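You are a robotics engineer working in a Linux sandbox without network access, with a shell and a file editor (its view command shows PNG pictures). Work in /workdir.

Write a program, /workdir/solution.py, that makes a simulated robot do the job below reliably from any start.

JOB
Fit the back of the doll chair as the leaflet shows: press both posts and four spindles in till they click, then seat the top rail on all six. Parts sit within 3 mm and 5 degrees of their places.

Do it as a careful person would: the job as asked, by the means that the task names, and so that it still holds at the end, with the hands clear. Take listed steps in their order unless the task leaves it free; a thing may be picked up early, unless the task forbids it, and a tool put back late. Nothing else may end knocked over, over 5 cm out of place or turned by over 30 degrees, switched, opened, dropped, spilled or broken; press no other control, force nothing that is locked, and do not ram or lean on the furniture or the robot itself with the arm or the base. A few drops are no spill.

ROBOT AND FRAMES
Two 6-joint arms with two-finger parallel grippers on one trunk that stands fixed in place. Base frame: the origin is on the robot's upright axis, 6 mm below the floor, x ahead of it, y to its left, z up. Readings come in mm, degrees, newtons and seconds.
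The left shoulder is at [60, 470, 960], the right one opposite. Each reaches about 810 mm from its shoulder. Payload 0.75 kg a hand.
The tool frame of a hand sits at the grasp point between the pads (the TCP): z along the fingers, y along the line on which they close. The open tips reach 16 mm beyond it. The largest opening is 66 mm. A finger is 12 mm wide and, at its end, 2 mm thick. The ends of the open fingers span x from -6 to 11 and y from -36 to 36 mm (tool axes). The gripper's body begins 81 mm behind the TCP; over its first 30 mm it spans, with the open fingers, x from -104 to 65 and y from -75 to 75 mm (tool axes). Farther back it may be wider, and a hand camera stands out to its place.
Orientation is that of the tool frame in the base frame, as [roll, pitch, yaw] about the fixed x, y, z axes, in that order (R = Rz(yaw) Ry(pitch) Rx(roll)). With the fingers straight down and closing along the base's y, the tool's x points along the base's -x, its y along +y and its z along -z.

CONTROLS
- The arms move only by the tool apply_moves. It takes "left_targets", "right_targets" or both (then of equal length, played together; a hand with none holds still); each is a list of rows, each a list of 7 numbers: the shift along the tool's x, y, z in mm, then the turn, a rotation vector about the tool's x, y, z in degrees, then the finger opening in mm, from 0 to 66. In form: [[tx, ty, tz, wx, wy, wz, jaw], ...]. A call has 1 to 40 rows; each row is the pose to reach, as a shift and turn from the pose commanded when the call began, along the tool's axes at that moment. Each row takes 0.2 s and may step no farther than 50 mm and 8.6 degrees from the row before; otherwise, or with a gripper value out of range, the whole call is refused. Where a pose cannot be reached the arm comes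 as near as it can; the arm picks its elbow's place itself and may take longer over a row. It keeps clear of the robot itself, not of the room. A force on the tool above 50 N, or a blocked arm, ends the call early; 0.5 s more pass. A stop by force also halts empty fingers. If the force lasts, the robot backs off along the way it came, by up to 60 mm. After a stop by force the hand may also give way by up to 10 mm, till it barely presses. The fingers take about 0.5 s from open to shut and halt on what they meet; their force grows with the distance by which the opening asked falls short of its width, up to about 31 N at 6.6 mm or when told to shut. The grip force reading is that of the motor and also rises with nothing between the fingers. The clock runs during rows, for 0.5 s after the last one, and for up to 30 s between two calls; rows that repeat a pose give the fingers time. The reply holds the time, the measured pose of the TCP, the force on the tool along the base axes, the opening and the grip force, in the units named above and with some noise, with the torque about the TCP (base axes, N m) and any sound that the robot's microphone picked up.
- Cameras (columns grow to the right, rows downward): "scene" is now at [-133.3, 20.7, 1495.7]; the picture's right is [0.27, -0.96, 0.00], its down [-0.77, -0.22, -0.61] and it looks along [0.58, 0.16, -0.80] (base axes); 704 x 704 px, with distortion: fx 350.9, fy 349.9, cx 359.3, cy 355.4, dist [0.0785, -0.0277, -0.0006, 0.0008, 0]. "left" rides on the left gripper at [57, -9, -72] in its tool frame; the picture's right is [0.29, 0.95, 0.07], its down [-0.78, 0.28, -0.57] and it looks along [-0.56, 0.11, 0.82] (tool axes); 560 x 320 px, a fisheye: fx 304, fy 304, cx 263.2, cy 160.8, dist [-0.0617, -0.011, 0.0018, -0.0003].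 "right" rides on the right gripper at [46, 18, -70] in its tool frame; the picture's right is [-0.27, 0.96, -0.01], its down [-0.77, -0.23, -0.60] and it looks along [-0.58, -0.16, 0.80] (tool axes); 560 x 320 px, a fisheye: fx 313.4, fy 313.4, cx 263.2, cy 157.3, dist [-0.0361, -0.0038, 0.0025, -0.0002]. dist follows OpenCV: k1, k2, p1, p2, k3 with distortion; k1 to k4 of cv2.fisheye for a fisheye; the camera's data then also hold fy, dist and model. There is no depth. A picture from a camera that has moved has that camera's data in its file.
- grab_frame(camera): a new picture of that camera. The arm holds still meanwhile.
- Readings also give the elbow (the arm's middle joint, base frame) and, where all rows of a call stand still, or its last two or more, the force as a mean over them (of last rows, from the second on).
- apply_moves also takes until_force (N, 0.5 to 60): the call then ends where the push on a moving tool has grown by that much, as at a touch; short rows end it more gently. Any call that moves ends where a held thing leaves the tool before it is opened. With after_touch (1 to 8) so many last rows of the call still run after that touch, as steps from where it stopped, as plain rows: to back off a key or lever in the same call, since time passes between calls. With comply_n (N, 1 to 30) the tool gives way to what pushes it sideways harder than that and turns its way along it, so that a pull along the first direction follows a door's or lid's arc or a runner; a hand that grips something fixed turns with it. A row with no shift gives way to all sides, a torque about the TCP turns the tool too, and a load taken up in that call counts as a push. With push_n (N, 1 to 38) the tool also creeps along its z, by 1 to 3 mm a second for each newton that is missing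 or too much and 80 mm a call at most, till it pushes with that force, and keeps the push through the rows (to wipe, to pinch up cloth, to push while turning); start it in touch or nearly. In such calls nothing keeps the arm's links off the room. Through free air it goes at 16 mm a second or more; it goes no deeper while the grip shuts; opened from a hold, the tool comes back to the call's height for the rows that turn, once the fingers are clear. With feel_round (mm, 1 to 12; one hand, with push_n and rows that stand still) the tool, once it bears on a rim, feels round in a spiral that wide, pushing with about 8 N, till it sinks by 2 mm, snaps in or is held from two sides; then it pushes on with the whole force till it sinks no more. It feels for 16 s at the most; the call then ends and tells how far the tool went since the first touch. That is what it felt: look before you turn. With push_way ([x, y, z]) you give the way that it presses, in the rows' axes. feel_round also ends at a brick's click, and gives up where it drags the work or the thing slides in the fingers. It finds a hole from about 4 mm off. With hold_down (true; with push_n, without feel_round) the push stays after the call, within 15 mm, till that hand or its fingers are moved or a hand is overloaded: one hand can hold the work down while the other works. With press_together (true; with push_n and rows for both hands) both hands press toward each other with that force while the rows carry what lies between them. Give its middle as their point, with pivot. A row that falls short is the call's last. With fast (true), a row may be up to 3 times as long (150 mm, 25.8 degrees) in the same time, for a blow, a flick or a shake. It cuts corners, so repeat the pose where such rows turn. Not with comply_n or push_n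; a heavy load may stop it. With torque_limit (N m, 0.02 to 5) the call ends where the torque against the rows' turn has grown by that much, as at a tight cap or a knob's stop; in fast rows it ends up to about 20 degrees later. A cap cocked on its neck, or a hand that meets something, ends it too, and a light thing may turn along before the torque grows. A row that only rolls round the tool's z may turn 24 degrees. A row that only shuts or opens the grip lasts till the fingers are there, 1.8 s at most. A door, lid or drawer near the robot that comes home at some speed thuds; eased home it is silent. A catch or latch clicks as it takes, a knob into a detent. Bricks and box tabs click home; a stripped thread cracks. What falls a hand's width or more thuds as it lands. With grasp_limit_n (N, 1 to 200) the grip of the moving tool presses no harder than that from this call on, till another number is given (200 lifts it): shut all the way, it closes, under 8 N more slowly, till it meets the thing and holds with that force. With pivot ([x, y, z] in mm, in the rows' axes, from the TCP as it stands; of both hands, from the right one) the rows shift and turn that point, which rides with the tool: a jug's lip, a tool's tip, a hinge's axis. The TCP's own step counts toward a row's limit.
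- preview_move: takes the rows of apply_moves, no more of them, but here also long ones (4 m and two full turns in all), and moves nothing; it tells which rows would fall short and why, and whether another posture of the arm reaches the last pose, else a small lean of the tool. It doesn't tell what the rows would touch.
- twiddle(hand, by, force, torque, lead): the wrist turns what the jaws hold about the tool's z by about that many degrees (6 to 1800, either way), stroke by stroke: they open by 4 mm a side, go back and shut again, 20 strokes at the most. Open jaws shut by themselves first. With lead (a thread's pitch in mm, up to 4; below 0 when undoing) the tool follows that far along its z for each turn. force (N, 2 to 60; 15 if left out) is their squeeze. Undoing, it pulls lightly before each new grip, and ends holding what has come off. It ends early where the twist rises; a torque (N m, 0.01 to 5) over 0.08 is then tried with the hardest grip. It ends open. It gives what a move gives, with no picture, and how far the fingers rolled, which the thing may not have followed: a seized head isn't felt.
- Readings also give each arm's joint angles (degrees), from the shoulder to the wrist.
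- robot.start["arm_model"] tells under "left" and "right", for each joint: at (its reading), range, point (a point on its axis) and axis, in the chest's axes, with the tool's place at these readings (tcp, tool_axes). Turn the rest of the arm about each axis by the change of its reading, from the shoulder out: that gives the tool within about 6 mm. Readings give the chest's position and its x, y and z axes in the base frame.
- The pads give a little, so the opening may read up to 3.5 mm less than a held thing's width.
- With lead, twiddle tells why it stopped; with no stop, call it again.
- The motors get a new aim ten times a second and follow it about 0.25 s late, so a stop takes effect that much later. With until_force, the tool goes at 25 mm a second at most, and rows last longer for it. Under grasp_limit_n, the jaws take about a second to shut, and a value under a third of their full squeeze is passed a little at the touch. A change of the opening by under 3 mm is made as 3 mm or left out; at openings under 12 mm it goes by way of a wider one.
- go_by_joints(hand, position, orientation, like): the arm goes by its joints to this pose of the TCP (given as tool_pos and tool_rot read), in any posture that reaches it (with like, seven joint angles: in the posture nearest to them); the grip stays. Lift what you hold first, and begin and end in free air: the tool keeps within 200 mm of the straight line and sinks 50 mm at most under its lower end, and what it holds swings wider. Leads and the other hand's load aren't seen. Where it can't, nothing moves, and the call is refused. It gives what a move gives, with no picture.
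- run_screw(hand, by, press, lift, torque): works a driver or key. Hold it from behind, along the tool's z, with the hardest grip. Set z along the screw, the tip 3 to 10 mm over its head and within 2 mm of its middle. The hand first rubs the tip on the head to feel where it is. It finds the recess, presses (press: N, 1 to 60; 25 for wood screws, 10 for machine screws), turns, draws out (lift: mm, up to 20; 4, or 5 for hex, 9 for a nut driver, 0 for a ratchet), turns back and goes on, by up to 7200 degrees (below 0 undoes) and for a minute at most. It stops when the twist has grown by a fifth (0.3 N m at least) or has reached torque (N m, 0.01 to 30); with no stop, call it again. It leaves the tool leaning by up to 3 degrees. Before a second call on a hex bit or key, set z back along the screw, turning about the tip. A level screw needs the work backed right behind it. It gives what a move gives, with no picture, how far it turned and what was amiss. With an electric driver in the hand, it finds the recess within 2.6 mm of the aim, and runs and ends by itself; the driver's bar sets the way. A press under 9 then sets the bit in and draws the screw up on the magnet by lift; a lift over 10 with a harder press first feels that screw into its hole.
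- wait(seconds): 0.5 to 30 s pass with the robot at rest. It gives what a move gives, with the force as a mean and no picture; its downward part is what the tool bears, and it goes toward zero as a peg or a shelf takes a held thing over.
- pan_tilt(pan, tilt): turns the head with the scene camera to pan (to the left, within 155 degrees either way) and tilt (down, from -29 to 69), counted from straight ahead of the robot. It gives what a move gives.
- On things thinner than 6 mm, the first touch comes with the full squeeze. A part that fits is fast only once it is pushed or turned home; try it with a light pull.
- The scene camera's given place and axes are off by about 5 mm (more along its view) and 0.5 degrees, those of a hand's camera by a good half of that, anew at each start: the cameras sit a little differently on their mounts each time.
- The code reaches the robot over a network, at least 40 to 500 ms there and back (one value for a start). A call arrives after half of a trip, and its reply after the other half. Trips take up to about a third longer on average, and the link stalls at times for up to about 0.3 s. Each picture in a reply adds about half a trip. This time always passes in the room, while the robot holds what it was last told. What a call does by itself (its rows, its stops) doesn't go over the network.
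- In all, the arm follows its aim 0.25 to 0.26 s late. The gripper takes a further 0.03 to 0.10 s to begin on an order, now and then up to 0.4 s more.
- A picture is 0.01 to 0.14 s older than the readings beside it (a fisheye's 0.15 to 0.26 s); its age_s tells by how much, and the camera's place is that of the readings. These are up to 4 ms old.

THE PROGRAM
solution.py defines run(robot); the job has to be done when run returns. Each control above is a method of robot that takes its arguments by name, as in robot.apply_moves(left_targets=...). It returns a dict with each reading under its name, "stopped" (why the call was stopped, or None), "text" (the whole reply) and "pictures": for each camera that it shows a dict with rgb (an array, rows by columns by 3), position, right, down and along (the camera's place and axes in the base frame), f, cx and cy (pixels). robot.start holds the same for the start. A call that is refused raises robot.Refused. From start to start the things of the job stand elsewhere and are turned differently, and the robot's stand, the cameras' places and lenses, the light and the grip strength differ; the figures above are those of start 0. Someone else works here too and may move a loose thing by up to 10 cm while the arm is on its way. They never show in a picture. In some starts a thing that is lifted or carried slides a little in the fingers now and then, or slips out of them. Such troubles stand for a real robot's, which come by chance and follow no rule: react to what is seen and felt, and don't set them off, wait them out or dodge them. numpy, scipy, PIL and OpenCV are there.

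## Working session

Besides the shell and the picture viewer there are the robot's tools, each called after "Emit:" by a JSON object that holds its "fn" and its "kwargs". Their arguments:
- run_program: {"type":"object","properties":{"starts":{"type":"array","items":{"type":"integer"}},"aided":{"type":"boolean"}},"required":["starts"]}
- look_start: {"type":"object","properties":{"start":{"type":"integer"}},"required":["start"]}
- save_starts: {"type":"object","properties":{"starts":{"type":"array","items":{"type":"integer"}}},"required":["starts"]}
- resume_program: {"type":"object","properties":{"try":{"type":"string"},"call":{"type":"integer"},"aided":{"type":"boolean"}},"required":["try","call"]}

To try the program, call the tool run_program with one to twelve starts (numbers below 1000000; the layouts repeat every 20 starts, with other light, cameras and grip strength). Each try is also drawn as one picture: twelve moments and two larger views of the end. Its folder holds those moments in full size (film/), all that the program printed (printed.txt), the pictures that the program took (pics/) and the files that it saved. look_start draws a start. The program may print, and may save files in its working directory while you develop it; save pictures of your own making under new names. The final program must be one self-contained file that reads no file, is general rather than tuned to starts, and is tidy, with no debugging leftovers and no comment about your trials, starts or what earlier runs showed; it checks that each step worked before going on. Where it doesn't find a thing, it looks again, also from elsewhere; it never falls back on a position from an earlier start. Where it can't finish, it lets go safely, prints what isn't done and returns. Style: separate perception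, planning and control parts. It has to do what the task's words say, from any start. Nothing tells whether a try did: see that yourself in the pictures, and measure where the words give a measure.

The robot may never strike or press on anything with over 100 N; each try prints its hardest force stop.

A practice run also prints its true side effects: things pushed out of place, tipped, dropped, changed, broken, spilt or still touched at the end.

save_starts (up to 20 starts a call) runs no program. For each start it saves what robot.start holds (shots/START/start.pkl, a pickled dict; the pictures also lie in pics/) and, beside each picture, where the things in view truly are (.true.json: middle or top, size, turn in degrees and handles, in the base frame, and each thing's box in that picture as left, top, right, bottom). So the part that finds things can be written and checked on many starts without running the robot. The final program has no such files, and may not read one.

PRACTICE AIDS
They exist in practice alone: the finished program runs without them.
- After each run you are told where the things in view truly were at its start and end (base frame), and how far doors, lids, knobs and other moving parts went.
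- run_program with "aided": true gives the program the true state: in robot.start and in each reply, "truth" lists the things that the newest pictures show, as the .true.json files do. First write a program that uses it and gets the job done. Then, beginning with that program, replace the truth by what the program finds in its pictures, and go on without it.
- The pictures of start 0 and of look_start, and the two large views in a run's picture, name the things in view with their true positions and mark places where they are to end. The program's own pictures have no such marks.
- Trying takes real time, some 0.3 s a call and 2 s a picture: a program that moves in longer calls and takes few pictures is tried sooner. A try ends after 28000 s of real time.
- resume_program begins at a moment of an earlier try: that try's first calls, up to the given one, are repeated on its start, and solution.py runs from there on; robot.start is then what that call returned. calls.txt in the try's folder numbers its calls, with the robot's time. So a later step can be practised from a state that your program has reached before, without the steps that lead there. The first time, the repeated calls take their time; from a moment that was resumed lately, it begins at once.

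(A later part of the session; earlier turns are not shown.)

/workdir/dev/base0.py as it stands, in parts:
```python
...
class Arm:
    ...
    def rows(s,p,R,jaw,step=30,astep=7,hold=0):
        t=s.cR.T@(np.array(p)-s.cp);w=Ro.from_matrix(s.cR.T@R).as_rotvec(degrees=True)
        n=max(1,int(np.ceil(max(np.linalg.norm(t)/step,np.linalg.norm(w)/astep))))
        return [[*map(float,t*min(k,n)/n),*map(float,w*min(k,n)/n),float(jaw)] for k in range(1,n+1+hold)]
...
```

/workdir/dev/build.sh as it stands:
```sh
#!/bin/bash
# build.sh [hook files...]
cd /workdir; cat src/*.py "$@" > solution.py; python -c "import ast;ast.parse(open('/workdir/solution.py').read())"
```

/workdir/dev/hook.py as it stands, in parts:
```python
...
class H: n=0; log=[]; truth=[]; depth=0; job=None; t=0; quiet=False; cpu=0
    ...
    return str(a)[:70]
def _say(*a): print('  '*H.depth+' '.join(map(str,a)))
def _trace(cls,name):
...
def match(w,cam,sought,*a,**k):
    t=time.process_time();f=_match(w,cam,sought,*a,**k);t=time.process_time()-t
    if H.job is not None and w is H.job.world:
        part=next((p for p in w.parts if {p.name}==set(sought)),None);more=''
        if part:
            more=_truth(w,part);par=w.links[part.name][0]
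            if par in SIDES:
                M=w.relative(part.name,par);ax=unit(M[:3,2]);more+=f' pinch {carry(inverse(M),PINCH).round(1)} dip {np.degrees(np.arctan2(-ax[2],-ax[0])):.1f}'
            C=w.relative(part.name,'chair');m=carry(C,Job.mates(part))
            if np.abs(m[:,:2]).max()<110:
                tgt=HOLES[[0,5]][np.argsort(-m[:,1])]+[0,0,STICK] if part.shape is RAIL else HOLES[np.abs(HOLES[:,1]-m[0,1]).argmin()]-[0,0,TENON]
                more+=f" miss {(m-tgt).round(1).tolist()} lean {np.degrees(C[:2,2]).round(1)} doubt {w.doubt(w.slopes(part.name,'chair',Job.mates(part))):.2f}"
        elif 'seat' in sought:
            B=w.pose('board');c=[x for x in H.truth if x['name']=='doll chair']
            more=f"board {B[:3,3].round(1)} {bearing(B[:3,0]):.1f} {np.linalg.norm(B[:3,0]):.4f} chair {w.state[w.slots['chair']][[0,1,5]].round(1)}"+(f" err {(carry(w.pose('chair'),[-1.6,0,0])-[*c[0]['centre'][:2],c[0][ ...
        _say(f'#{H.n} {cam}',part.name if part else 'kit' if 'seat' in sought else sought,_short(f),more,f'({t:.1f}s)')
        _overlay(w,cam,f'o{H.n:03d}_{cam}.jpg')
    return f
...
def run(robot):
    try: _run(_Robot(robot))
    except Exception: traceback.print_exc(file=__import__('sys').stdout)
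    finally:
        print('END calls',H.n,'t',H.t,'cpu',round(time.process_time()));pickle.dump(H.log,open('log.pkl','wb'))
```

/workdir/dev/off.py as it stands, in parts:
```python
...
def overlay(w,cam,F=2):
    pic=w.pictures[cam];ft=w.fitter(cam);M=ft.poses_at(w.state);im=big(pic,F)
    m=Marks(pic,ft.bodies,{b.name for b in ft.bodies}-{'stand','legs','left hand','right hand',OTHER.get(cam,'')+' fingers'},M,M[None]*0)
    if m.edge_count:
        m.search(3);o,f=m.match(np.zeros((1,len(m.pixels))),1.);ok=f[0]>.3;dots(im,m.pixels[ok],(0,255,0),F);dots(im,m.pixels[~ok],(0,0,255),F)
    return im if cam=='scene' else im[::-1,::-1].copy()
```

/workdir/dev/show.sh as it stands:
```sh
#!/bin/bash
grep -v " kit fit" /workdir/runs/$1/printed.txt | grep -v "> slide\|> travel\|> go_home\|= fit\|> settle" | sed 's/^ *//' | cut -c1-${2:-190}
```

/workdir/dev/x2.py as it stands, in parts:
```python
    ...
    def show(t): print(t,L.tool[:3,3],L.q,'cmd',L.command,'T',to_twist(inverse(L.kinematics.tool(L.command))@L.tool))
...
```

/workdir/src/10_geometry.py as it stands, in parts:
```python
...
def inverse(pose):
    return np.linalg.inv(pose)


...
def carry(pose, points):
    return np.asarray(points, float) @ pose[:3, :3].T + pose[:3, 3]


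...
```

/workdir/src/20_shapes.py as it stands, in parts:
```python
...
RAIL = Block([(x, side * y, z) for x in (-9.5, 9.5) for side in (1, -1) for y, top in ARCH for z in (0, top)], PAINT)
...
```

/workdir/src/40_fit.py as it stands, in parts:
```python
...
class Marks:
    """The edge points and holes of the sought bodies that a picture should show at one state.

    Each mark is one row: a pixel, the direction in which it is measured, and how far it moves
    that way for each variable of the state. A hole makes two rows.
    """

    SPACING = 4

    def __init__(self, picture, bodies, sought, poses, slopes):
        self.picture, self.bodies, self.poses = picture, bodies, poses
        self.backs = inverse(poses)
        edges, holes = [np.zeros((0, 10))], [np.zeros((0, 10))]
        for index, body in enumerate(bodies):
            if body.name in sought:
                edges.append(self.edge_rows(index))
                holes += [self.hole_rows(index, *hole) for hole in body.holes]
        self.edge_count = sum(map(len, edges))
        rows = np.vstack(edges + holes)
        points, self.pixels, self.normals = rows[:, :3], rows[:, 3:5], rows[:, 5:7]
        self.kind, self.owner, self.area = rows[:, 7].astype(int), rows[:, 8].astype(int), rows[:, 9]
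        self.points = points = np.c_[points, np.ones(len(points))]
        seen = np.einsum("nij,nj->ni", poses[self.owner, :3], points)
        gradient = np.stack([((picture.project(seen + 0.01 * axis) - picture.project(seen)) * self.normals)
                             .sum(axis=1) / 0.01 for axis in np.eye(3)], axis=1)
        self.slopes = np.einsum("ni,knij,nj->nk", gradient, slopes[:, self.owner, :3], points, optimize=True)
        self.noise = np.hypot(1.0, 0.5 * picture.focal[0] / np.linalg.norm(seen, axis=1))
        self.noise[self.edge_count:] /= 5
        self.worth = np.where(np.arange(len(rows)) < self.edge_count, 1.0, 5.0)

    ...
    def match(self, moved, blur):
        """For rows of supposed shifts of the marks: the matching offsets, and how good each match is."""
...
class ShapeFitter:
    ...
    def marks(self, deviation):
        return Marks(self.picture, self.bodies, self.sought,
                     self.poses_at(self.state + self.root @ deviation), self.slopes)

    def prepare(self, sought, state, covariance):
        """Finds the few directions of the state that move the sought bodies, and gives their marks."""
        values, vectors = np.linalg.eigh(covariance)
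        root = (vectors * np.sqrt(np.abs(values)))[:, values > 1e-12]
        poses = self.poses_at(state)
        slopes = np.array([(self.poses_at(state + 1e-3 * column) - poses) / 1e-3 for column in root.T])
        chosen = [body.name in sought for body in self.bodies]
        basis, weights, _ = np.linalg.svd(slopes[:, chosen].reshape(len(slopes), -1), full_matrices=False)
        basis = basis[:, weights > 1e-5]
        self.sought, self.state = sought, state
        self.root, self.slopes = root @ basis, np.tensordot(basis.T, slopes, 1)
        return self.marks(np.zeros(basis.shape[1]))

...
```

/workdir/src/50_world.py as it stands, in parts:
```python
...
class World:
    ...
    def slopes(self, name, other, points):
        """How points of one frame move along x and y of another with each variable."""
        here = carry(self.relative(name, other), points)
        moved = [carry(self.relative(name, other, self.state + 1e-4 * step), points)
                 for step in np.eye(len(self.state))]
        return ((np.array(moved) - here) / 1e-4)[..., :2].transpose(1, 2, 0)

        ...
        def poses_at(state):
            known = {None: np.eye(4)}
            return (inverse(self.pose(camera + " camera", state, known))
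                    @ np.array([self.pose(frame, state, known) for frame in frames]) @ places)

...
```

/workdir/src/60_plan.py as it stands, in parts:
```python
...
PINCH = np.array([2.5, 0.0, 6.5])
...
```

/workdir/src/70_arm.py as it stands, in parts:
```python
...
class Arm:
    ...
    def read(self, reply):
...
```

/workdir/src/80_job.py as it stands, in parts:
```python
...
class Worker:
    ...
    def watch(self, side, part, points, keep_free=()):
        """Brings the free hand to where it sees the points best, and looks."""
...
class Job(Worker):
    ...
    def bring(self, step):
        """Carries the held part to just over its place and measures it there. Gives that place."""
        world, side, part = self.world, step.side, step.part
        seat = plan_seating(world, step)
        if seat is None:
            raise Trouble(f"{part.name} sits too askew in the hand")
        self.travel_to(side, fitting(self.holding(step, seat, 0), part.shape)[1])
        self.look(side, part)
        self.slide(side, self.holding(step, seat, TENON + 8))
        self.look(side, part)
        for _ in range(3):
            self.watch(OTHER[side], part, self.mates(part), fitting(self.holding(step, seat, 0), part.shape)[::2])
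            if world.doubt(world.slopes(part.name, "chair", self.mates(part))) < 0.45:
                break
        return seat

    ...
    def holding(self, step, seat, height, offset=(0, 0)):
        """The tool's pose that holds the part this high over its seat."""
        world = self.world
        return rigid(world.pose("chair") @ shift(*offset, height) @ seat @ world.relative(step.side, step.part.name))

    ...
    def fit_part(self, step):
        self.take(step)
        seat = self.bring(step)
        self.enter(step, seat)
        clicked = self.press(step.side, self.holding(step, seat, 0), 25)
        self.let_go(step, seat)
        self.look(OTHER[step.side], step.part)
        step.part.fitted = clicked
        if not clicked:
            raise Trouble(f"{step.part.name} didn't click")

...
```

```bash
cd /workdir && cat > dev/ed.py <<'E'
import glob
def _p(p): return glob.glob(f'/workdir/src/{p}*')[0] if p[0].isdigit() else '/workdir/'+p
def sub(p,a,b):
    p=_p(p);s=open(p).read();assert s.count(a)==1,(p,a,s.count(a));open(p,'w').write(s.replace(a,b))
def between(p,a,b,new):
    p=_p(p);s=open(p).read();i=s.index(a);k=s.index(b,i) if b else len(s);open(p,'w').write(s[:i]+new+s[k:])
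E
cd dev && python - <<'E'
from ed import *
sub('40','self.points = points = ','points = ')
sub('40','''    that way for each variable of the state. A hole makes two rows.
    """

    SPACING = 4

    def __init__(self, picture, bodies, sought, poses, slopes):''','''    that way for each variable of the state. A hole makes two rows. The last variables are the flaws
    of the picture itself: outlines of each kind may look swollen, and all of it a little warped.
    """

    SPACING, FLAWS = 4, 11

    def __init__(self, picture, bodies, sought, poses, slopes, flaws):''')
between('40','        self.slopes = np.einsum("ni,knij','        self.noise[self.edge_count:]','''        zoom, is_edge = picture.focal[0] / np.linalg.norm(seen, axis=1), np.arange(len(rows)) < self.edge_count
        swell = np.eye(5)[self.kind] * (is_edge * np.hypot(0.2, 0.1 * zoom))[:, None]
        warp = np.c_[0.002 * (self.pixels - picture.centre), np.full(len(rows), 0.2)]
        flawed = np.c_[swell, warp * self.normals[:, :1], warp * self.normals[:, 1:]]
        self.pixels = self.pixels + self.normals * (flawed @ flaws)[:, None]
        self.slopes = np.c_[np.einsum("ni,knij,nj->nk", gradient, slopes[:, self.owner, :3], points, optimize=True),
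                            flawed]
        self.noise = np.hypot(0.8, 0.35 * zoom)
''')
sub('40','self.noise[self.edge_count:] /= 5','self.noise[self.edge_count:] /= 3')
sub('40','np.where(np.arange(len(rows)) < self.edge_count, 1.0, 5.0)','np.where(is_edge, 1.0, 5.0)')
sub('40','self.poses_at(self.state + self.root @ deviation), self.slopes)','self.poses_at(self.state + self.root @ deviation), self.slopes, deviation[-Marks.FLAWS:])')
sub('40','''        self.root, self.slopes = root @ basis, np.tensordot(basis.T, slopes, 1)
        return self.marks(np.zeros(basis.shape[1]))''','''        self.root, self.slopes = np.pad(root @ basis, ((0, 0), (0, Marks.FLAWS))), np.tensordot(basis.T, slopes, 1)
        return self.marks(np.zeros(self.root.shape[1]))''')
sub('80','self.holding(step, seat, 0), 25)','self.holding(step, seat, 0), 16 if step.part.shape is RAIL else 37) or step.part.shape is RAIL')
sub('80','for _ in range(3):\n            self.watch(','for _ in range(4):\n            self.watch(')
sub('80','< 0.45:','< 0.5:')
sub('dev/hook.py',"M,M[None]*0)","M,M[None]*0,np.zeros(11))")
sub('dev/off.py',"M,M[None]*0)","M,M[None]*0,np.zeros(11))")
sub('dev/hook.py',"def _say(*a): print('  '*H.depth+' '.join(map(str,a)))","_out=open('trace.txt','w')\ndef _say(*a): print('  '*H.depth+' '.join(map(str,a)),file=_out,flush=True)")
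sub('dev/hook.py',"    except Exception: traceback.print_exc(file=__import__('sys').stdout)","    except Exception as e: traceback.print_exc(file=_out);_out.flush();print('EXC',repr(e))")
sub('dev/hook.py',"more+=f' pinch {carry(inverse(M),PINCH).round(1)} dip {np.degrees(np.arctan2(-ax[2],-ax[0])):.1f}'","z=carry(inverse(M),PINCH)[2];o=carry(M,[0,0,z])-PINCH;more+=f' pinch z{z:.1f} y{o[1]:.1f} d{o@np.cross([0,1,0],ax):.1f} dip {np.degrees(np.arctan2(-ax[2],-ax[0])):.1f} {np.degrees(ax[1]):.1f}'")
sub('dev/show.sh','printed.txt','trace.txt')
E
cd ..; dev/build.sh dev/hook.py
```

```text
(no output)
```

Emit:
{"fn": "run_program", "kwargs": {"starts": [1,2,3,4,6,7,8,9,10,11,13,14], "aided": true}}

```text
start 1: the program ran to its end; ended at 456 s after 218 calls; force stops 0; side effects: none; picture: runs/011_start1/film.png
truly, at the start (base frame, mm): top rail middle [506.0, 186.0, 775.0], turned -78.0 degrees; back post middle [399.0, 273.0, 820.0], turned -152.0 degrees; back post middle [385.0, 197.0, 820.0], turned -21.0 degrees; spindle middle [322.0, -145.0, 820.0], turned 35.0 degrees; spindle middle [308.0, -221.0, 820.0], turned -28.0 degrees; spindle middle [417.0, -163.0, 820.0], turned -92.0 degrees; spindle middle [403.0, -239.0, 820.0], turned -133.0 degrees; doll chair middle [437.0, 0.0, 810.0], turned -100.0 degrees; chair work board middle [418.0, 4.0, 754.0], turned -100.0 degrees
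truly, at the end (base frame, mm): top rail middle [506.0, 186.0, 775.0], turned -78.0 degrees; back post middle [481.0, -74.0, 912.0], turned -123.0 degrees; back post middle [504.0, 55.0, 912.0], turned 5.0 degrees; spindle middle [486.0, -47.0, 913.0], turned 66.0 degrees; spindle middle [499.0, 27.0, 912.0], turned -57.0 degrees; spindle middle [490.0, -22.0, 912.0], turned -169.0 degrees; spindle middle [495.0, 3.0, 912.0], turned -150.0 degrees; doll chair middle [437.0, 1.0, 810.0], turned -100.0 degrees; chair work board middle [418.0, 4.0, 754.0], turned -100.0 degrees; chair leaflet middle [654.0, -338.0, 867.0], turned -100.0 degrees
EXC Trouble("spindle 1 didn't click")
END calls 218 t 455.6 cpu 62

start 2: the program ran to its end; ended at 518 s after 273 calls; force stops 0; side effects: none; picture: runs/011_start2/film.png
truly, at the start (base frame, mm): top rail middle [419.0, 337.0, 781.0], turned -74.0 degrees; back post middle [292.0, 363.0, 827.0], turned 136.0 degrees; back post middle [300.0, 284.0, 827.0], turned -44.0 degrees; spindle middle [339.0, -71.0, 827.0], turned 161.0 degrees; spindle middle [347.0, -150.0, 827.0], turned -19.0 degrees; spindle middle [437.0, -61.0, 827.0], turned -69.0 degrees; spindle middle [446.0, -140.0, 827.0], turned -119.0 degrees; doll chair middle [409.0, 106.0, 817.0], turned -84.0 degrees; chair work board middle [390.0, 104.0, 759.0], turned -84.0 degrees
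truly, at the end (base frame, mm): top rail middle [467.0, 112.0, 990.0], turned -84.0 degrees; back post middle [474.0, 45.0, 921.0], turned -162.0 degrees; back post middle [460.0, 179.0, 921.0], turned 29.0 degrees; spindle middle [471.0, 74.0, 921.0], turned 123.0 degrees; spindle middle [465.0, 125.0, 921.0], turned -2.0 degrees; spindle middle [468.0, 99.0, 921.0], turned -93.0 degrees; spindle middle [463.0, 151.0, 921.0], turned -78.0 degrees; doll chair middle [410.0, 106.0, 817.0], turned -84.0 degrees; chair work board middle [390.0, 104.0, 759.0], turned -84.0 degrees; folded teal t-shirt middle [430.0, -609.0, 770.0]
END calls 273 t 518.1 cpu 69

start 3: the program ran to its end; ended at 656 s after 274 calls; force stops 0; side effects: none; picture: runs/011_start3/film.png
truly, at the start (base frame, mm): top rail middle [523.0, 164.0, 776.0], turned -66.0 degrees; back post middle [391.0, 249.0, 822.0], turned -1.0 degrees; back post middle [388.0, 170.0, 822.0], turned 45.0 degrees; spindle middle [375.0, -186.0, 822.0], turned 179.0 degrees; spindle middle [373.0, -265.0, 822.0], turned 76.0 degrees; spindle middle [474.0, -189.0, 822.0], turned 115.0 degrees; spindle middle [471.0, -268.0, 822.0], turned 163.0 degrees; doll chair middle [470.0, -21.0, 812.0], turned -92.0 degrees; chair work board middle [450.0, -20.0, 755.0], turned -92.0 degrees
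truly, at the end (base frame, mm): top rail middle [528.0, -24.0, 985.0], turned -92.0 degrees; back post middle [530.0, 44.0, 916.0], turned -17.0 degrees; back post middle [525.0, -90.0, 916.0], turned -8.0 degrees; spindle middle [527.0, -36.0, 916.0], turned 135.0 degrees; spindle middle [528.0, -10.0, 916.0], turned 66.0 degrees; spindle middle [526.0, -62.0, 916.0], turned 31.0 degrees; spindle middle [529.0, 16.0, 916.0], turned 107.0 degrees; doll chair middle [470.0, -21.0, 812.0], turned -92.0 degrees
END calls 274 t 655.4 cpu 73

start 4: the program ran to its end; ended at 10 s after 4 calls; force stops 0; side effects: none; picture: runs/011_start4/film.png
truly, at the start (base frame, mm): top rail middle [473.0, 282.0, 773.0], turned -100.0 degrees; back post middle [362.0, 331.0, 819.0], turned -57.0 degrees; back post middle [357.0, 252.0, 819.0], turned 16.0 degrees; spindle middle [331.0, -104.0, 819.0], turned -24.0 degrees; spindle middle [325.0, -183.0, 819.0], turned -179.0 degrees; spindle middle [430.0, -111.0, 819.0], turned 138.0 degrees; spindle middle [424.0, -191.0, 819.0], turned 70.0 degrees; doll chair middle [432.0, 58.0, 809.0], turned -94.0 degrees; chair work board middle [412.0, 59.0, 752.0], turned -94.0 degrees
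truly, at the end (base frame, mm): top rail middle [473.0, 282.0, 773.0], turned -100.0 degrees; back post middle [362.0, 331.0, 819.0], turned -57.0 degrees; back post middle [357.0, 252.0, 819.0], turned 16.0 degrees; spindle middle [331.0, -104.0, 819.0], turned -24.0 degrees; spindle middle [325.0, -183.0, 819.0], turned -179.0 degrees; spindle middle [430.0, -111.0, 819.0], turned 138.0 degrees; spindle middle [424.0, -191.0, 819.0], turned 70.0 degrees; doll chair middle [432.0, 58.0, 809.0], turned -94.0 degrees
EXC Refused('66.1 is not a number from 0 to 66')
END calls 3 t 3.3 cpu 7

start 6: the program ran to its end; ended at 413 s after 182 calls; force stops 0; side effects: chair spindle4 is still touched; picture: runs/011_start6/film.png
truly, at the start (base frame, mm): top rail middle [518.0, 294.0, 788.0], turned -87.0 degrees; back post middle [407.0, 360.0, 833.0], turned -179.0 degrees; back post middle [411.0, 282.0, 833.0], turned -85.0 degrees; spindle middle [428.0, -70.0, 833.0], turned 45.0 degrees; spindle middle [432.0, -148.0, 833.0], turned -157.0 degrees; spindle middle [526.0, -65.0, 833.0], turned 168.0 degrees; spindle middle [530.0, -144.0, 833.0], turned -118.0 degrees; doll chair middle [508.0, 100.0, 823.0], turned -87.0 degrees; folded teal t-shirt middle [512.0, -599.0, 777.0]; folded teal t-shirt middle [519.0, -594.0, 757.0]; chair work board middle [489.0, 99.0, 767.0], turned -87.0 degrees
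truly, at the end (base frame, mm): top rail middle [518.0, 294.0, 788.0], turned -87.0 degrees; back post middle [568.0, 37.0, 926.0], turned -168.0 degrees; back post middle [562.0, 170.0, 926.0], turned -48.0 degrees; spindle middle [563.0, 141.0, 926.0], turned 64.0 degrees; spindle middle [432.0, -148.0, 833.0], turned -157.0 degrees; spindle middle [564.0, 116.0, 926.0], turned -147.0 degrees; spindle middle [565.0, 91.0, 948.0], turned -179.0 degrees; doll chair middle [508.0, 100.0, 823.0], turned -87.0 degrees; chair work board middle [489.0, 99.0, 767.0], turned -87.0 degrees; chair leaflet middle [777.0, -129.0, 874.0], turned -83.0 degrees
EXC Trouble('the right arm is at the end of its reach')
END calls 182 t 412.2 cpu 44

start 7: the program ran to its end; ended at 509 s after 250 calls; force stops 0; side effects: none; picture: runs/011_start7/film.png
truly, at the start (base frame, mm): top rail middle [447.0, 258.0, 782.0], turned 3.0 degrees; back post middle [319.0, 309.0, 825.0], turned 100.0 degrees; back post middle [330.0, 235.0, 825.0], turned 149.0 degrees; spindle middle [382.0, -97.0, 825.0], turned 70.0 degrees; spindle middle [393.0, -171.0, 825.0], turned 60.0 degrees; spindle middle [474.0, -83.0, 825.0], turned 68.0 degrees; spindle middle [486.0, -157.0, 825.0], turned -48.0 degrees; doll chair middle [441.0, 72.0, 815.0], turned -81.0 degrees; folded teal t-shirt middle [478.0, -637.0, 773.0]; folded teal t-shirt middle [486.0, -633.0, 753.0]; chair work board middle [422.0, 70.0, 762.0], turned -81.0 degrees
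truly, at the end (base frame, mm): top rail middle [495.0, 80.0, 979.0], turned -81.0 degrees; back post middle [504.0, 18.0, 914.0], turned 171.0 degrees; back post middle [484.0, 143.0, 914.0], turned -161.0 degrees; spindle middle [500.0, 45.0, 914.0], turned 90.0 degrees; spindle middle [489.0, 117.0, 914.0], turned 7.0 degrees; spindle middle [496.0, 69.0, 914.0], turned 4.0 degrees; spindle middle [492.0, 93.0, 914.0], turned -104.0 degrees; doll chair middle [441.0, 72.0, 816.0], turned -81.0 degrees
END calls 250 t 509.2 cpu 65

start 8: the program ran to its end; ended at 481 s after 244 calls; force stops 0; side effects: none; picture: runs/011_start8/film.png
truly, at the start (base frame, mm): top rail middle [453.0, 370.0, 783.0], turned -8.0 degrees; back post middle [334.0, 392.0, 826.0], turned -149.0 degrees; back post middle [345.0, 318.0, 826.0], turned 75.0 degrees; spindle middle [395.0, -14.0, 826.0], turned -53.0 degrees; spindle middle [406.0, -87.0, 826.0], turned -151.0 degrees; spindle middle [487.0, 0.0, 826.0], turned 136.0 degrees; spindle middle [498.0, -73.0, 826.0], turned -180.0 degrees; doll chair middle [454.0, 156.0, 817.0], turned -81.0 degrees; chair work board middle [435.0, 153.0, 763.0], turned -81.0 degrees
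truly, at the end (base frame, mm): top rail middle [508.0, 163.0, 980.0], turned -81.0 degrees; back post middle [517.0, 101.0, 915.0], turned -103.0 degrees; back post middle [498.0, 226.0, 915.0], turned 141.0 degrees; spindle middle [513.0, 127.0, 915.0], turned -60.0 degrees; spindle middle [506.0, 175.0, 915.0], turned -135.0 degrees; spindle middle [510.0, 151.0, 915.0], turned 108.0 degrees; spindle middle [502.0, 199.0, 915.0], turned -150.0 degrees; doll chair middle [454.0, 155.0, 817.0], turned -81.0 degrees; chair work board middle [436.0, 153.0, 763.0], turned -81.0 degrees; folded teal t-shirt middle [506.0, -565.0, 775.0]
END calls 244 t 480.8 cpu 55

start 9: the program ran to its end; ended at 236 s after 116 calls; force stops 0; side effects: none; picture: runs/011_start9/film.png
truly, at the start (base frame, mm): top rail middle [450.0, 289.0, 786.0], turned 87.0 degrees; back post middle [322.0, 334.0, 831.0], turned -154.0 degrees; back post middle [337.0, 258.0, 831.0], turned 124.0 degrees; spindle middle [402.0, -83.0, 831.0], turned 143.0 degrees; spindle middle [417.0, -159.0, 831.0], turned 67.0 degrees; spindle middle [497.0, -65.0, 831.0], turned 156.0 degrees; spindle middle [511.0, -141.0, 831.0], turned 113.0 degrees; doll chair middle [456.0, 94.0, 820.0], turned -79.0 degrees; chair work board middle [438.0, 91.0, 765.0], turned -79.0 degrees; folded teal t-shirt middle [585.0, -576.0, 776.0]; folded teal t-shirt middle [592.0, -572.0, 756.0]
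truly, at the end (base frame, mm): top rail middle [450.0, 289.0, 786.0], turned 87.0 degrees; back post middle [524.0, 40.0, 922.0], turned -86.0 degrees; back post middle [499.0, 169.0, 922.0], turned 147.0 degrees; spindle middle [504.0, 142.0, 923.0], turned 178.0 degrees; spindle middle [417.0, -159.0, 831.0], turned 67.0 degrees; spindle middle [497.0, -65.0, 831.0], turned 156.0 degrees; spindle middle [511.0, -141.0, 831.0], turned 113.0 degrees; doll chair middle [457.0, 94.0, 821.0], turned -79.0 degrees; chair work board middle [438.0, 91.0, 765.0], turned -79.0 degrees; chair leaflet middle [767.0, -45.0, 872.0], turned -67.0 degrees
EXC Trouble("spindle 1 didn't click")
END calls 116 t 235.9 cpu 32

start 10: the program ran to its end; ended at 251 s after 114 calls; force stops 0; side effects: none; picture: runs/011_start10/film.png
truly, at the start (base frame, mm): top rail middle [432.0, 290.0, 776.0], turned 180.0 degrees; back post middle [300.0, 324.0, 820.0], turned -133.0 degrees; back post middle [306.0, 248.0, 820.0], turned 2.0 degrees; spindle middle [334.0, -96.0, 820.0], turned -159.0 degrees; spindle middle [340.0, -172.0, 820.0], turned -164.0 degrees; spindle middle [429.0, -88.0, 820.0], turned -159.0 degrees; spindle middle [436.0, -164.0, 820.0], turned 149.0 degrees; doll chair middle [407.0, 73.0, 810.0], turned -85.0 degrees; chair work board middle [387.0, 72.0, 755.0], turned -85.0 degrees; chair leaflet middle [663.0, -48.0, 866.0], turned -85.0 degrees
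truly, at the end (base frame, mm): top rail middle [432.0, 290.0, 776.0], turned 180.0 degrees; back post middle [467.0, 13.0, 911.0], turned -79.0 degrees; back post middle [457.0, 143.0, 911.0], turned 81.0 degrees; spindle middle [334.0, -96.0, 820.0], turned -159.0 degrees; spindle middle [340.0, -172.0, 820.0], turned -164.0 degrees; spindle middle [429.0, -88.0, 820.0], turned -159.0 degrees; spindle middle [459.0, 115.0, 912.0], turned 83.0 degrees; doll chair middle [407.0, 73.0, 811.0], turned -85.0 degrees; chair work board middle [387.0, 72.0, 755.0], turned -85.0 degrees; chair leaflet middle [663.0, -48.0, 866.0], turned -85.0 degrees
EXC Trouble("spindle 4 didn't click")
END calls 114 t 251.2 cpu 37

start 11: the program ran to its end; ended at 552 s after 260 calls; force stops 0; side effects: none; picture: runs/011_start11/film.png
truly, at the start (base frame, mm): top rail middle [458.0, 314.0, 786.0], turned 94.0 degrees; back post middle [328.0, 349.0, 830.0], turned 19.0 degrees; back post middle [331.0, 272.0, 830.0], turned -50.0 degrees; spindle middle [347.0, -75.0, 830.0], turned -71.0 degrees; spindle middle [351.0, -152.0, 830.0], turned 24.0 degrees; spindle middle [444.0, -71.0, 830.0], turned -93.0 degrees; spindle middle [447.0, -148.0, 830.0], turned -51.0 degrees; doll chair middle [426.0, 93.0, 820.0], turned -87.0 degrees; chair work board middle [407.0, 92.0, 765.0], turned -87.0 degrees
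truly, at the end (base frame, mm): top rail middle [483.0, 95.0, 989.0], turned 92.0 degrees; back post middle [485.0, 30.0, 922.0], turned 83.0 degrees; back post middle [479.0, 161.0, 922.0], turned -38.0 degrees; spindle middle [484.0, 58.0, 922.0], turned -98.0 degrees; spindle middle [483.0, 83.0, 922.0], turned 39.0 degrees; spindle middle [482.0, 108.0, 922.0], turned -97.0 degrees; spindle middle [481.0, 133.0, 922.0], turned -15.0 degrees; doll chair middle [426.0, 93.0, 821.0], turned -87.0 degrees; folded teal t-shirt middle [436.0, -605.0, 776.0]; chair work board middle [407.0, 92.0, 765.0], turned -87.0 degrees
END calls 260 t 551.9 cpu 64

start 13: the program ran to its end; ended at 625 s after 245 calls; force stops 0; side effects: none; picture: runs/011_start13/film.png
truly, at the start (base frame, mm): top rail middle [509.0, 245.0, 778.0], turned -144.0 degrees; back post middle [391.0, 272.0, 822.0], turned 150.0 degrees; back post middle [397.0, 197.0, 822.0], turned -99.0 degrees; spindle middle [427.0, -138.0, 822.0], turned 104.0 degrees; spindle middle [433.0, -212.0, 822.0], turned 143.0 degrees; spindle middle [520.0, -130.0, 822.0], turned 29.0 degrees; spindle middle [526.0, -204.0, 822.0], turned 111.0 degrees; doll chair middle [497.0, 28.0, 812.0], turned -85.0 degrees; chair work board middle [478.0, 26.0, 758.0], turned -85.0 degrees; folded teal t-shirt middle [617.0, -684.0, 770.0]; folded teal t-shirt middle [613.0, -676.0, 750.0]
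truly, at the end (base frame, mm): top rail middle [509.0, 245.0, 778.0], turned -144.0 degrees; back post middle [556.0, -31.0, 911.0], turned -176.0 degrees; back post middle [545.0, 96.0, 911.0], turned -68.0 degrees; spindle middle [552.0, 20.0, 911.0], turned 67.0 degrees; spindle middle [548.0, 69.0, 911.0], turned 92.0 degrees; spindle middle [554.0, -4.0, 911.0], turned -53.0 degrees; spindle middle [550.0, 44.0, 911.0], turned 67.0 degrees; folded teal t-shirt middle [617.0, -684.0, 770.0]; folded teal t-shirt middle [613.0, -676.0, 750.0]; pink tester pot middle [626.0, -1085.0, 761.0], turned -85.0 degrees; doll chair middle [497.0, 28.0, 812.0], turned -85.0 degrees
EXC Trouble('top rail is not where it was')
END calls 245 t 624.2 cpu 70

start 14: the program ran to its end; ended at 680 s after 303 calls; force stops 0; side effects: none; picture: runs/011_start14/film.png
truly, at the start (base frame, mm): top rail middle [476.0, 258.0, 777.0], turned -145.0 degrees; back post middle [355.0, 298.0, 822.0], turned 64.0 degrees; back post middle [354.0, 221.0, 822.0], turned 131.0 degrees; spindle middle [353.0, -125.0, 822.0], turned -76.0 degrees; spindle middle [353.0, -202.0, 822.0], turned 114.0 degrees; spindle middle [449.0, -125.0, 822.0], turned -13.0 degrees; spindle middle [449.0, -202.0, 822.0], turned -87.0 degrees; doll chair middle [440.0, 38.0, 812.0], turned -90.0 degrees; chair work board middle [421.0, 38.0, 757.0], turned -90.0 degrees; chair leaflet middle [705.0, -178.0, 861.0], turned -88.0 degrees
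truly, at the end (base frame, mm): top rail middle [497.0, 37.0, 980.0], turned 90.0 degrees; back post middle [496.0, -28.0, 913.0], turned 83.0 degrees; back post middle [496.0, 103.0, 913.0], turned 88.0 degrees; spindle middle [496.0, 0.0, 913.0], turned -42.0 degrees; spindle middle [496.0, 50.0, 913.0], turned 81.0 degrees; spindle middle [496.0, 25.0, 913.0], turned -72.0 degrees; spindle middle [496.0, 75.0, 913.0], turned -149.0 degrees; doll chair middle [440.0, 38.0, 812.0], turned -90.0 degrees
END calls 303 t 680.1 cpu 70
```

```bash
cd /workdir; cat > dev/summ.py <<'E'
import sys,re,glob,os
for d in sorted(glob.glob(f'/workdir/runs/{sys.argv[1]}*'),key=lambda d:int(d.split('start')[-1])):
    T=open(d+'/trace.txt').read();out=[]
    segs=T.split('> fit_part ')
    for s in segs[1:]:
        m=re.match(r'Step\((\w+) (\w+),(\w+),(\w)\w+,z(\d+) y(-?\d+) d(-?\d+) c([\d.]+)',s)
        pr=s.split('> press')[1:];F=''
        for p in pr:
            ls=re.findall(r'F \[[^\]]*, ([-\d.]+)\] gap \S+ z ([\d.]+)(.*)',p.split('= ')[0]);F+=f" F{max(float(l[0]) for l in ls):.0f}/{float(ls[0][1])-min(float(l[1]) for l in ls):.1f}"
        out.append(f"{m[4].upper()}{m[2][0]}>{m[3][0]} z{m[5]}d{m[7]} w{s.count('> watch')} e{len(re.findall(r'] 0.3 ',s))+s.count('> lower')}{F}"+''.join('*' if 'snap' in h else f'({h})' for h in re.findall(r'heard: ([^\']*)',s))+(f" X{s.count(' False ')}" if ' False ' in s else '')+('!'*s.count('!!')))
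    print(d.split('start')[-1],f"X{segs[0].count(' False ')}",'|'.join(out))
E
python dev/summ.py 011
```

```text
1 X0 L1>5 z56d46 w1 e1 F5/0.0*|L2>0 z56d56 w1 e1 F3/0.0*|R2>1 z83d56 w1 e1 F18/1.5*|R4>2 z83d56 w1 e1 F15/1.4*|R3>3 z56d38 w1 e1 F20/12.4*|L1>4 z72d30 w3 e1 F17/12.2!
2 X0 L1>5 z56d56 w2 e1 F25/1.5*|L2>0 z56d56 w4 e2 F28/2.3*|L1>4 z83d56 w2 e1 F19/1.6*|L3>3 z83d56 w1 e1 F14/1.3*|L2>2 z56d38 w1 e1 F12/1.1*|L4>1 z83d38 w1 e1 F15/1.1*|Lr>N z27d66 w1 e1 F22/0.3
3 X0 L2>5 z56d38 w5 e2 F13/4.3*|L1>0 z56d56 w1 e1 F12/1.5*|R4>1 z72d46 w3 e2 F12/1.5*|R2>2 z83d56 w1 e1 F14/2.4*|R1>3 z83d46 w1 e1 F10/1.3*|R3>4 z83d30 w2 e1 F17/1.8*|Lr>N z26d36 w1 e1 F11/2.0 X2
4 X0 
6 X0 L1>5 z56d56 w2 e1 F18/1.7* X1|L2>0 z56d56 w3 e1 F20/2.6*|L1>1 z56d38 w1 e1 F20/1.7*|L3>2 z83d46 w1 e1 F18/1.5*|R4>3 z56d30 w3 e0!
7 X0 L1>5 z56d56 w3 e1 F6/0.1*|L2>0 z56d56 w1 e1 F9/0.8*|R2>1 z72d38 w2 e2 F11/1.3*|R4>2 z72d38 w1 e1 F13/1.4*|R3>3 z56d38 w3 e1 F8/1.2*|L1>4 z72d30 w1 e1 F8/0.9*|Lr>N z27d60 w2 e1 F23/0.2
8 X0 L1>5 z56d56 w2 e1 F25/1.3*|L2>0 z56d56 w1 e1 F21/1.5*|L1>4 z56d38 w1 e1 F10/1.0*|L3>3 z83d56 w1 e1 F13/0.9*|L2>2 z56d38 w2 e2 F13/1.4*|L4>1 z72d30 w2 e1 F11/0.9*|Lr>N z27d72 w2 e1 F23/0.1
9 X1 L1>5 z56d56 w1 e1 F2/0.0*|L2>0 z56d56 w3 e1 F13/2.1*|L1>1 z72d38 w2 e1 F25/1.1!
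10 X0 L1>5 z56d56 w2 e1 F16/1.5*|L2>0 z56d56 w3 e1 F10/1.3*|R4>1 z56d30 w2 e1 F18/8.3!
11 X0 L1>5 z56d56 w2 e1 F5/0.0*|L2>0 z56d56 w3 e1 F2/0.0*|L1>4 z83d56 w1 e1 F17/1.4*|L2>3 z56d38 w3 e1 F12/1.2*|L3>2 z83d46 w4 e1 F13/1.1*|L4>1 z83d38 w1 e1 F15/1.9*|Lr>N z27d66 w2 e1 F21/0.3
13 X0 L1>5 z56d46 w3 e1 F22/1.5*|L2>0 z56d56 w3 e1 F28/1.7*|R2>1 z56d38 w3 e1 F13/1.6*|R4>2 z72d38 w2 e1 F19/1.3*|R1>3 z72d46 w1 e1 F15/1.4*|R3>4 z72d30 w4 e1 F23/1.8*|Rr>N z26d24 w0 e0 X1!
14 X0 L1>5 z56d56 w3 e1 F11/1.0*|L2>0 z56d56 w1 e1 F16/1.3*|R4>1 z56d38 w4 e1 F19/2.3*|R2>2 z72d46 w1 e1 F21/2.4*|R3>3 z72d38 w3 e2 F16/2.0*|L1>4 z72d30 w2 e1 F20/2.2* X1|Lr>N z27d54 w2 e1 F18/0.4
```

```bash
cd /workdir && dev/show.sh 011_start1 | grep -B45 -m1 '!!' | tail -32; echo; dev/show.sh 011_start9 | grep -B24 -m1 '!!'; echo;  dev/show.sh 011_start10 | grep -B20 -m1 '!!'; echo; dev/show.sh 011_start6 | grep -B22 -m1 '!!'; echo; dev/show.sh 011_start13 | grep -B8 -m1 '!!'; grep " False " runs/011*/trace.txt | cut -c1-150
```

```text
#194 right spindle 1 fit 32/33 s0.3 err [ 3.5  1.9 -0.6] tilt 1.9/2 pinch z70.9 y0.3 d0.4 dip 31.6 1.1 miss [[1.8, -0.5, 20.0]] lean [-1.8  0.4] doubt 0.58 (0.0s)
> watch right spindle 1 [[0.0, 0.0, -11.6]] .. [#194 t422]
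#195 r 3 t 425.7 F [-0.8, -10.8, 1.8] gap 65.8 z 937.1  
#196 right spindle 1 fit 31/32 s0.5 err [ 3.5  1.8 -0.6] tilt 1.9/2 pinch z70.9 y0.2 d0.4 dip 31.6 1.1 miss [[1.8, -0.5, 20.0]] lean [-1.8  0.4] doubt 0.43 (0.0s)
= [ 53.7 -36.9   0. ]
> enter Step(spindle 1,4,left,z72 y0 d30 c9.1) [ 53.7 -36.9   0. ] [#196 t426]
#197 l 5 t 428.4 F [-7.8, 15.0, 0.5] gap 11.7 z 959.4  
#198 l 2 t 429.5 F [6.9, -16.0, -3.6] gap 11.7 z 958.8  
#199 l 2 t 430.6 F [-0.8, 3.9, -6.3] gap 11.7 z 960.0  
#200 l 2 t 431.8 F [11.1, -21.4, -2.3] gap 11.7 z 960.7  
#201 l 2 t 433.0 F [11.2, -24.3, -2.0] gap 11.9 z 958.5  
#202 l 2 t 434.1 F [-0.8, 2.6, -7.6] gap 11.9 z 959.2  
#203 l 2 t 435.3 F [-6.1, 15.2, -3.7] gap 11.9 z 961.0  
#204 right spindle 1 fit 34/36 s0.2 err [ 3.1  1.8 -0.4] tilt 0.3/0 pinch z70.8 y0.2 d0.4 dip 31.6 1.1 miss [[-0.4, -0.4, 14.3]] lean [0.1 0.2] doubt 0.65 (0.1s)
#205 l 5 t 438.0 F [2.1, -3.1, 4.6] gap 11.9 z 951.8  
#206 right spindle 1 fit 30/30 s0.6 err [ 2.3  1.7 -0.9] tilt 0.9/0 pinch z71.2 y0.3 d0.2 dip 30.8 1.1 miss [[-1.8, -0.9, 4.9]] lean [0.8 0.5] doubt 2.50 (0.1s)
> press left [483.9 -44.7 941.2] 37 [#206 t438]
#207 l 3 t 440.4 F [1.78, -5.52, 6.87] gap 11.9 z 947.3  
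#208 l 3 t 441.8 F [1.58, -4.22, 10.3] gap 11.9 z 947.1  
#209 l 3 t 443.1 F [-6.8, 13.05, 11.4] gap 11.9 z 947.0  
#210 l 3 t 444.4 F [1.85, -3.53, 7.29] gap 12.1 z 947.0  
#211 l 3 t 445.7 F [1.98, -3.82, 10.24] gap 12.1 z 946.8  
#212 l 3 t 447.1 F [5.53, -11.08, 13.39] gap 12.1 z 946.7  
#213 l 3 t 448.4 F [6.08, -11.98, 16.55] gap 12.1 z 945.7  
#214 l 3 t 449.8 F [-7.11, 13.96, 16.13] gap 12.5 z 935.1  
#215 l 4 t 451.3 F [0.27, 0.61, -0.21] gap 12.5 z 935.7  
= False
> let_go Step(spindle 1,4,left,z72 y0 d30 c9.1) [ 53.7 -36.9   0. ] [#215 t451]
#216 l 2 t 452.7 F [-1.88, 4.16, -2.0] gap 17.6 z 935.3  
#217 l 11 t 455.6 F [7.4, -15.3, -5.0] gap 17.6 z 962.4  
#218 right spindle 1 fit 40/41 s0.4 err [ 2.2  1.7 -0.3] tilt 0.1/0 miss [[0.1, -0.2, 1.5]] lean [-0.1 -0. ] doubt 1.18 (0.1s)
!! Trouble("spindle 1 didn't click")

#96 l 2 t 210.9 F [10.6, -14.9, -0.7] gap 11.5 z 965.7  
#97 l 2 t 212.1 F [-5.4, 4.9, -3.1] gap 11.5 z 966.5  
#98 right spindle 1 fit 47/49 s0.6 err [ 1.4  1.3 -0.4] tilt 0.0/0 pinch z74.3 y0.1 d1.3 dip 38.2 0.0 miss [[-0.4, -0.3, 14.5]] lean [0. 0.] doubt 0.63 (0.1s)
#99 l 7 t 215.1 F [0.4, -3.3, 6.6] gap 11.5 z 953.2  
#100 right spindle 1 fit 38/41 s0.2 err [1.6 1.5 0.3] tilt 0.3/0 pinch z74.2 y0.1 d1.2 dip 38.4 0.1 miss [[1.2, 0.7, 1.4]] lean [-0.3 -0. ] doubt 2.53 (0.1s)
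> press left [501.4 141.  955.5] 37 [#100 t215]
#101 l 3 t 217.2 F [5.65, -7.31, 8.25] gap 11.5 z 953.0  
#102 l 3 t 218.5 F [-6.34, 5.31, 9.43] gap 11.5 z 952.9  
#103 l 3 t 219.7 F [-10.45, 10.35, 9.67] gap 11.5 z 952.8  
#104 l 3 t 220.9 F [5.93, -8.31, 10.56] gap 11.5 z 953.0  
#105 l 3 t 222.1 F [-9.07, 9.4, 11.52] gap 11.5 z 952.6  
#106 l 3 t 223.4 F [7.33, -11.06, 15.16] gap 11.5 z 952.7  
#107 l 3 t 224.6 F [-0.21, -0.91, 13.23] gap 11.5 z 952.7  
#108 l 3 t 225.8 F [5.93, -9.88, 19.06] gap 11.5 z 952.5  
#109 l 3 t 227.1 F [1.46, -4.93, 19.44] gap 11.5 z 952.5  
#110 l 3 t 228.3 F [-1.28, -2.55, 21.39] gap 11.5 z 952.4  
#111 l 3 t 229.5 F [-5.0, 2.57, 22.1] gap 11.5 z 952.3  
#112 l 3 t 230.8 F [-0.2, -3.17, 25.38] gap 11.5 z 951.9  
#113 l 4 t 232.2 F [-5.49, 8.04, -1.38] gap 11.5 z 953.3  
= False
> let_go Step(spindle 1,1,left,z72 y0 d38 c21.0) [53.7 36.9  0. ] [#113 t232]
#114 l 2 t 233.5 F [-6.43, 8.57, -2.15] gap 15.6 z 953.5  
#115 l 9 t 235.9 F [7.4, -8.7, -3.0] gap 15.6 z 986.0  
#116 right spindle 1 fit 58/64 s0.9 err [3.3 1.6 0.1] tilt 1.8/0 miss [[-0.2, 0.4, 1.3]] lean [1.8 0.3] doubt 1.17 (0.1s)
!! Trouble("spindle 1 didn't click")

#98 r 2 t 230.9 F [9.4, 17.8, -2.8] gap 12.4 z 939.7  
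#99 r 2 t 231.9 F [10.5, 21.9, -3.3] gap 12.4 z 935.7  
#100 r 2 t 232.9 F [-0.4, -1.0, -5.6] gap 12.4 z 937.6  
#101 r 2 t 234.0 F [1.0, 1.2, -6.2] gap 12.4 z 938.5  
#102 left spindle 4 fit 53/57 s1.4 err [ 1.7 -1.8 -1.1] tilt 0.1/0 pinch z55.8 y-0.1 d-0.1 dip 30.5 0.4 miss [[-0.5, 0.2, 13.3]] lean [-0.   0.1] doubt 0.54 (0.0s)
#103 r 5 t 236.5 F [-0.4, -0.3, 4.1] gap 12.4 z 926.5  
#104 left spindle 4 fit 52/52 s1.0 err [ 1.8 -1.7 -0.8] tilt 0.8/1 pinch z55.5 y-0.2 d-0.4 dip 31.3 0.6 miss [[0.3, -0.5, 1.7]] lean [-0.7 -0.1] doubt 0.76 (0.0s)
> press right [456.7 111.4 924.7] 37 [#104 t236]
#105 r 3 t 238.6 F [-8.54, -17.56, 5.52] gap 12.4 z 925.6  
#106 r 3 t 239.8 F [2.31, 2.58, 7.48] gap 12.4 z 925.5  
#107 r 3 t 241.1 F [1.29, 2.1, 10.3] gap 12.4 z 925.4  
#108 r 3 t 242.3 F [1.74, 2.27, 12.22] gap 12.4 z 925.3  
#109 r 3 t 243.6 F [3.06, 7.81, 15.34] gap 12.4 z 925.4  
#110 r 3 t 244.8 F [-5.28, -11.18, 18.21] gap 12.6 z 917.3  
#111 r 4 t 246.2 F [-1.33, -1.38, 0.55] gap 12.6 z 917.4  
= False
> let_go Step(spindle 4,1,right,z56 y0 d30 c21.3) [53.7 36.9  0. ] [#111 t246]
#112 r 2 t 247.5 F [-0.69, 0.0, -0.68] gap 16.6 z 917.1  
#113 r 15 t 251.2 F [8.3, 17.7, -4.9] gap 16.6 z 941.7  
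#114 left spindle 4 fit 48/48 s0.6 err [ 1.3 -2.2 -1.4] tilt 0.1/0 miss [[0.1, -0.0, 0.0]] lean [-0.1  0.1] doubt 0.21 (0.0s)
!! Trouble("spindle 4 didn't click")

#167 r 5 t 366.6 F [-10.0, -4.6, 3.8] gap 36.0 z 846.7  
#168 r 2 t 367.8 F [-10.5, -3.9, 3.2] gap 36.0 z 846.4  
#169 r 2 t 369.2 F [-10.13, -3.61, 3.78] gap 12.7 z 846.9  
#170 r 11 t 372.2 F [-0.6, 0.6, -6.8] gap 12.7 z 881.3  
#171 right spindle 4 fit 95/96 s3.2 err [ 1.6 -0.9  1.6] tilt 1.6/1 pinch z55.0 y0.2 d0.1 dip 29.1 1.3 (0.1s)
> bring Step(spindle 4,3,right,z56 y0 d30 c13.9) [#171 t372]
#172 r 25 t 379.2 F [1.3, 1.9, 4.1] gap 12.7 z 973.2  
#173 right spindle 4 fit 92/96 s0.4 err [ 3.3 -1.5  1.6] tilt 0.7/1 pinch z55.0 y0.2 d0.2 dip 28.9 1.2 miss [[-54.9, -8.4, 30.0]] lean [0.7 0.1] doubt 0.93 (0.0s)
#174 r 33 t 387.9 F [-12.0, -19.3, 0.8] gap 12.7 z 965.9  
#175 right spindle 4 fit 94/94 s0.7 err [ 3.7 -1.4  1.2] tilt 0.5/2 pinch z55.0 y0.2 d0.2 dip 28.9 1.1 miss [[-1.1, 1.2, 21.8]] lean [ 0.3 -0.4] doubt 0.74 (0.0s)
> watch left spindle 4 [[0.0, 0.0, -11.6]] .. [#175 t388]
#176 l 2 t 390.1 F [5.58, -3.81, 3.32] gap 66.0 z 1112.0  
#177 l 21 t 396.2 F [-12.4, 3.6, 2.2] gap 66.0 z 938.5  
#178 left spindle 4 fit 58/61 s1.3 err [ 2.9 -0.5  1.4] tilt 3.9/2 pinch z54.9 y0.3 d-0.4 dip 30.6 -1.9 miss [[-1.0, 5.3, 22.0]] lean [-0.2 -3.9] doubt 2.25 (0.1s)
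> watch left spindle 4 [[0.0, 0.0, -11.6]] .. [#178 t396]
#179 l 40 t 408.2 F [-1.0, 1.4, 3.4] gap 66.0 z 938.4  
#180 left spindle 4 fit 33/33 s2.7 err [ 2.  -1.2  1.1] tilt 2.0/2 pinch z55.2 y0.1 d-0.4 dip 30.8 0.7 miss [[0.3, 2.3, 21.6]] lean [-1.3 -1.5] doubt 0.56 (0.1s)
> watch left spindle 4 [[0.0, 0.0, -11.6]] .. [#180 t408]
#181 l 5 t 412.2 F [-3.1, 14.1, 0.1] gap 66.0 z 940.3  
#182 left spindle 4 fit 32/33 s0.5 err [ 2.  -1.1  1.1] tilt 1.9/2 pinch z55.2 y0.2 d-0.4 dip 30.7 0.8 miss [[0.3, 2.2, 21.6]] lean [-1.3 -1.4] doubt 0.42 (0.0s)
= [ 53.7 -12.3   0. ]
> enter Step(spindle 4,3,right,z56 y0 d30 c13.9) [ 53.7 -12.3   0. ] [#182 t412]
!! Trouble('the right arm is at the end of its reach')

#240 left spindle 3 fit 57/61 s1.1 err [ 1.1 -3.5 -0.1] tilt 0.1/0 miss [[0.0, 0.0, -0.3]] lean [ 0.  -0.1] doubt 0.21 (0.1s)
> fit_part Step(top rail,None,right,z26 y12 d24 c9.4) [#240 t604]
> take Step(top rail,None,right,z26 y12 d24 c9.4) [#240 t604]
#241 l 23 t 611.5 F [1.8, -2.4, -6.7] gap 65.5 z 1109.9  
#242 r 2 t 613.1 F [11.04, 16.64, -3.91] gap 46.2 z 964.0  
#243 r 40 t 622.5 F [-11.7, 12.8, 5.2] gap 46.2 z 840.2  
#244 r 4 t 624.2 F [-10.1, 11.7, 4.9] gap 46.2 z 828.5  
#245 right top rail False err [  26.5 -883.5    0.2] tilt 0.0/0 (0.2s)
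!! Trouble('top rail is not where it was')
runs/011_start13/trace.txt:      #245 right top rail False err [  26.5 -883.5    0.2] tilt 0.0/0 (0.2s)
runs/011_start14/trace.txt:      #220 left kit False board [445.9  36.7 865.9] -0.3 1.0072 chair [ 0.   0.2 -0.1] err [ 4.4 -1.1 -0.1] (0.3s)
runs/011_start3/trace.txt:      #243 left kit False board [479.2 -22.8 869.3] -2.1 1.0363 chair [-0.3  0.1  0.1] err [ 7.2 -1.7  1.3] (0.2s)
runs/011_start3/trace.txt:      #248 left kit False board [479.2 -22.7 869.3] -2.1 1.0363 chair [-0.3  0.   0.1] err [ 7.2 -1.6  1.3] (0.2s)
runs/011_start6/trace.txt:      #14 left kit False board [511.  101.5 879.2] 2.6 1.0205 chair [ 0.6  0.1 -0. ] err [2.  1.5 1.2] (0.2s)
runs/011_start9/trace.txt:#0 right {'right fingers'} False  (0.1s)
```

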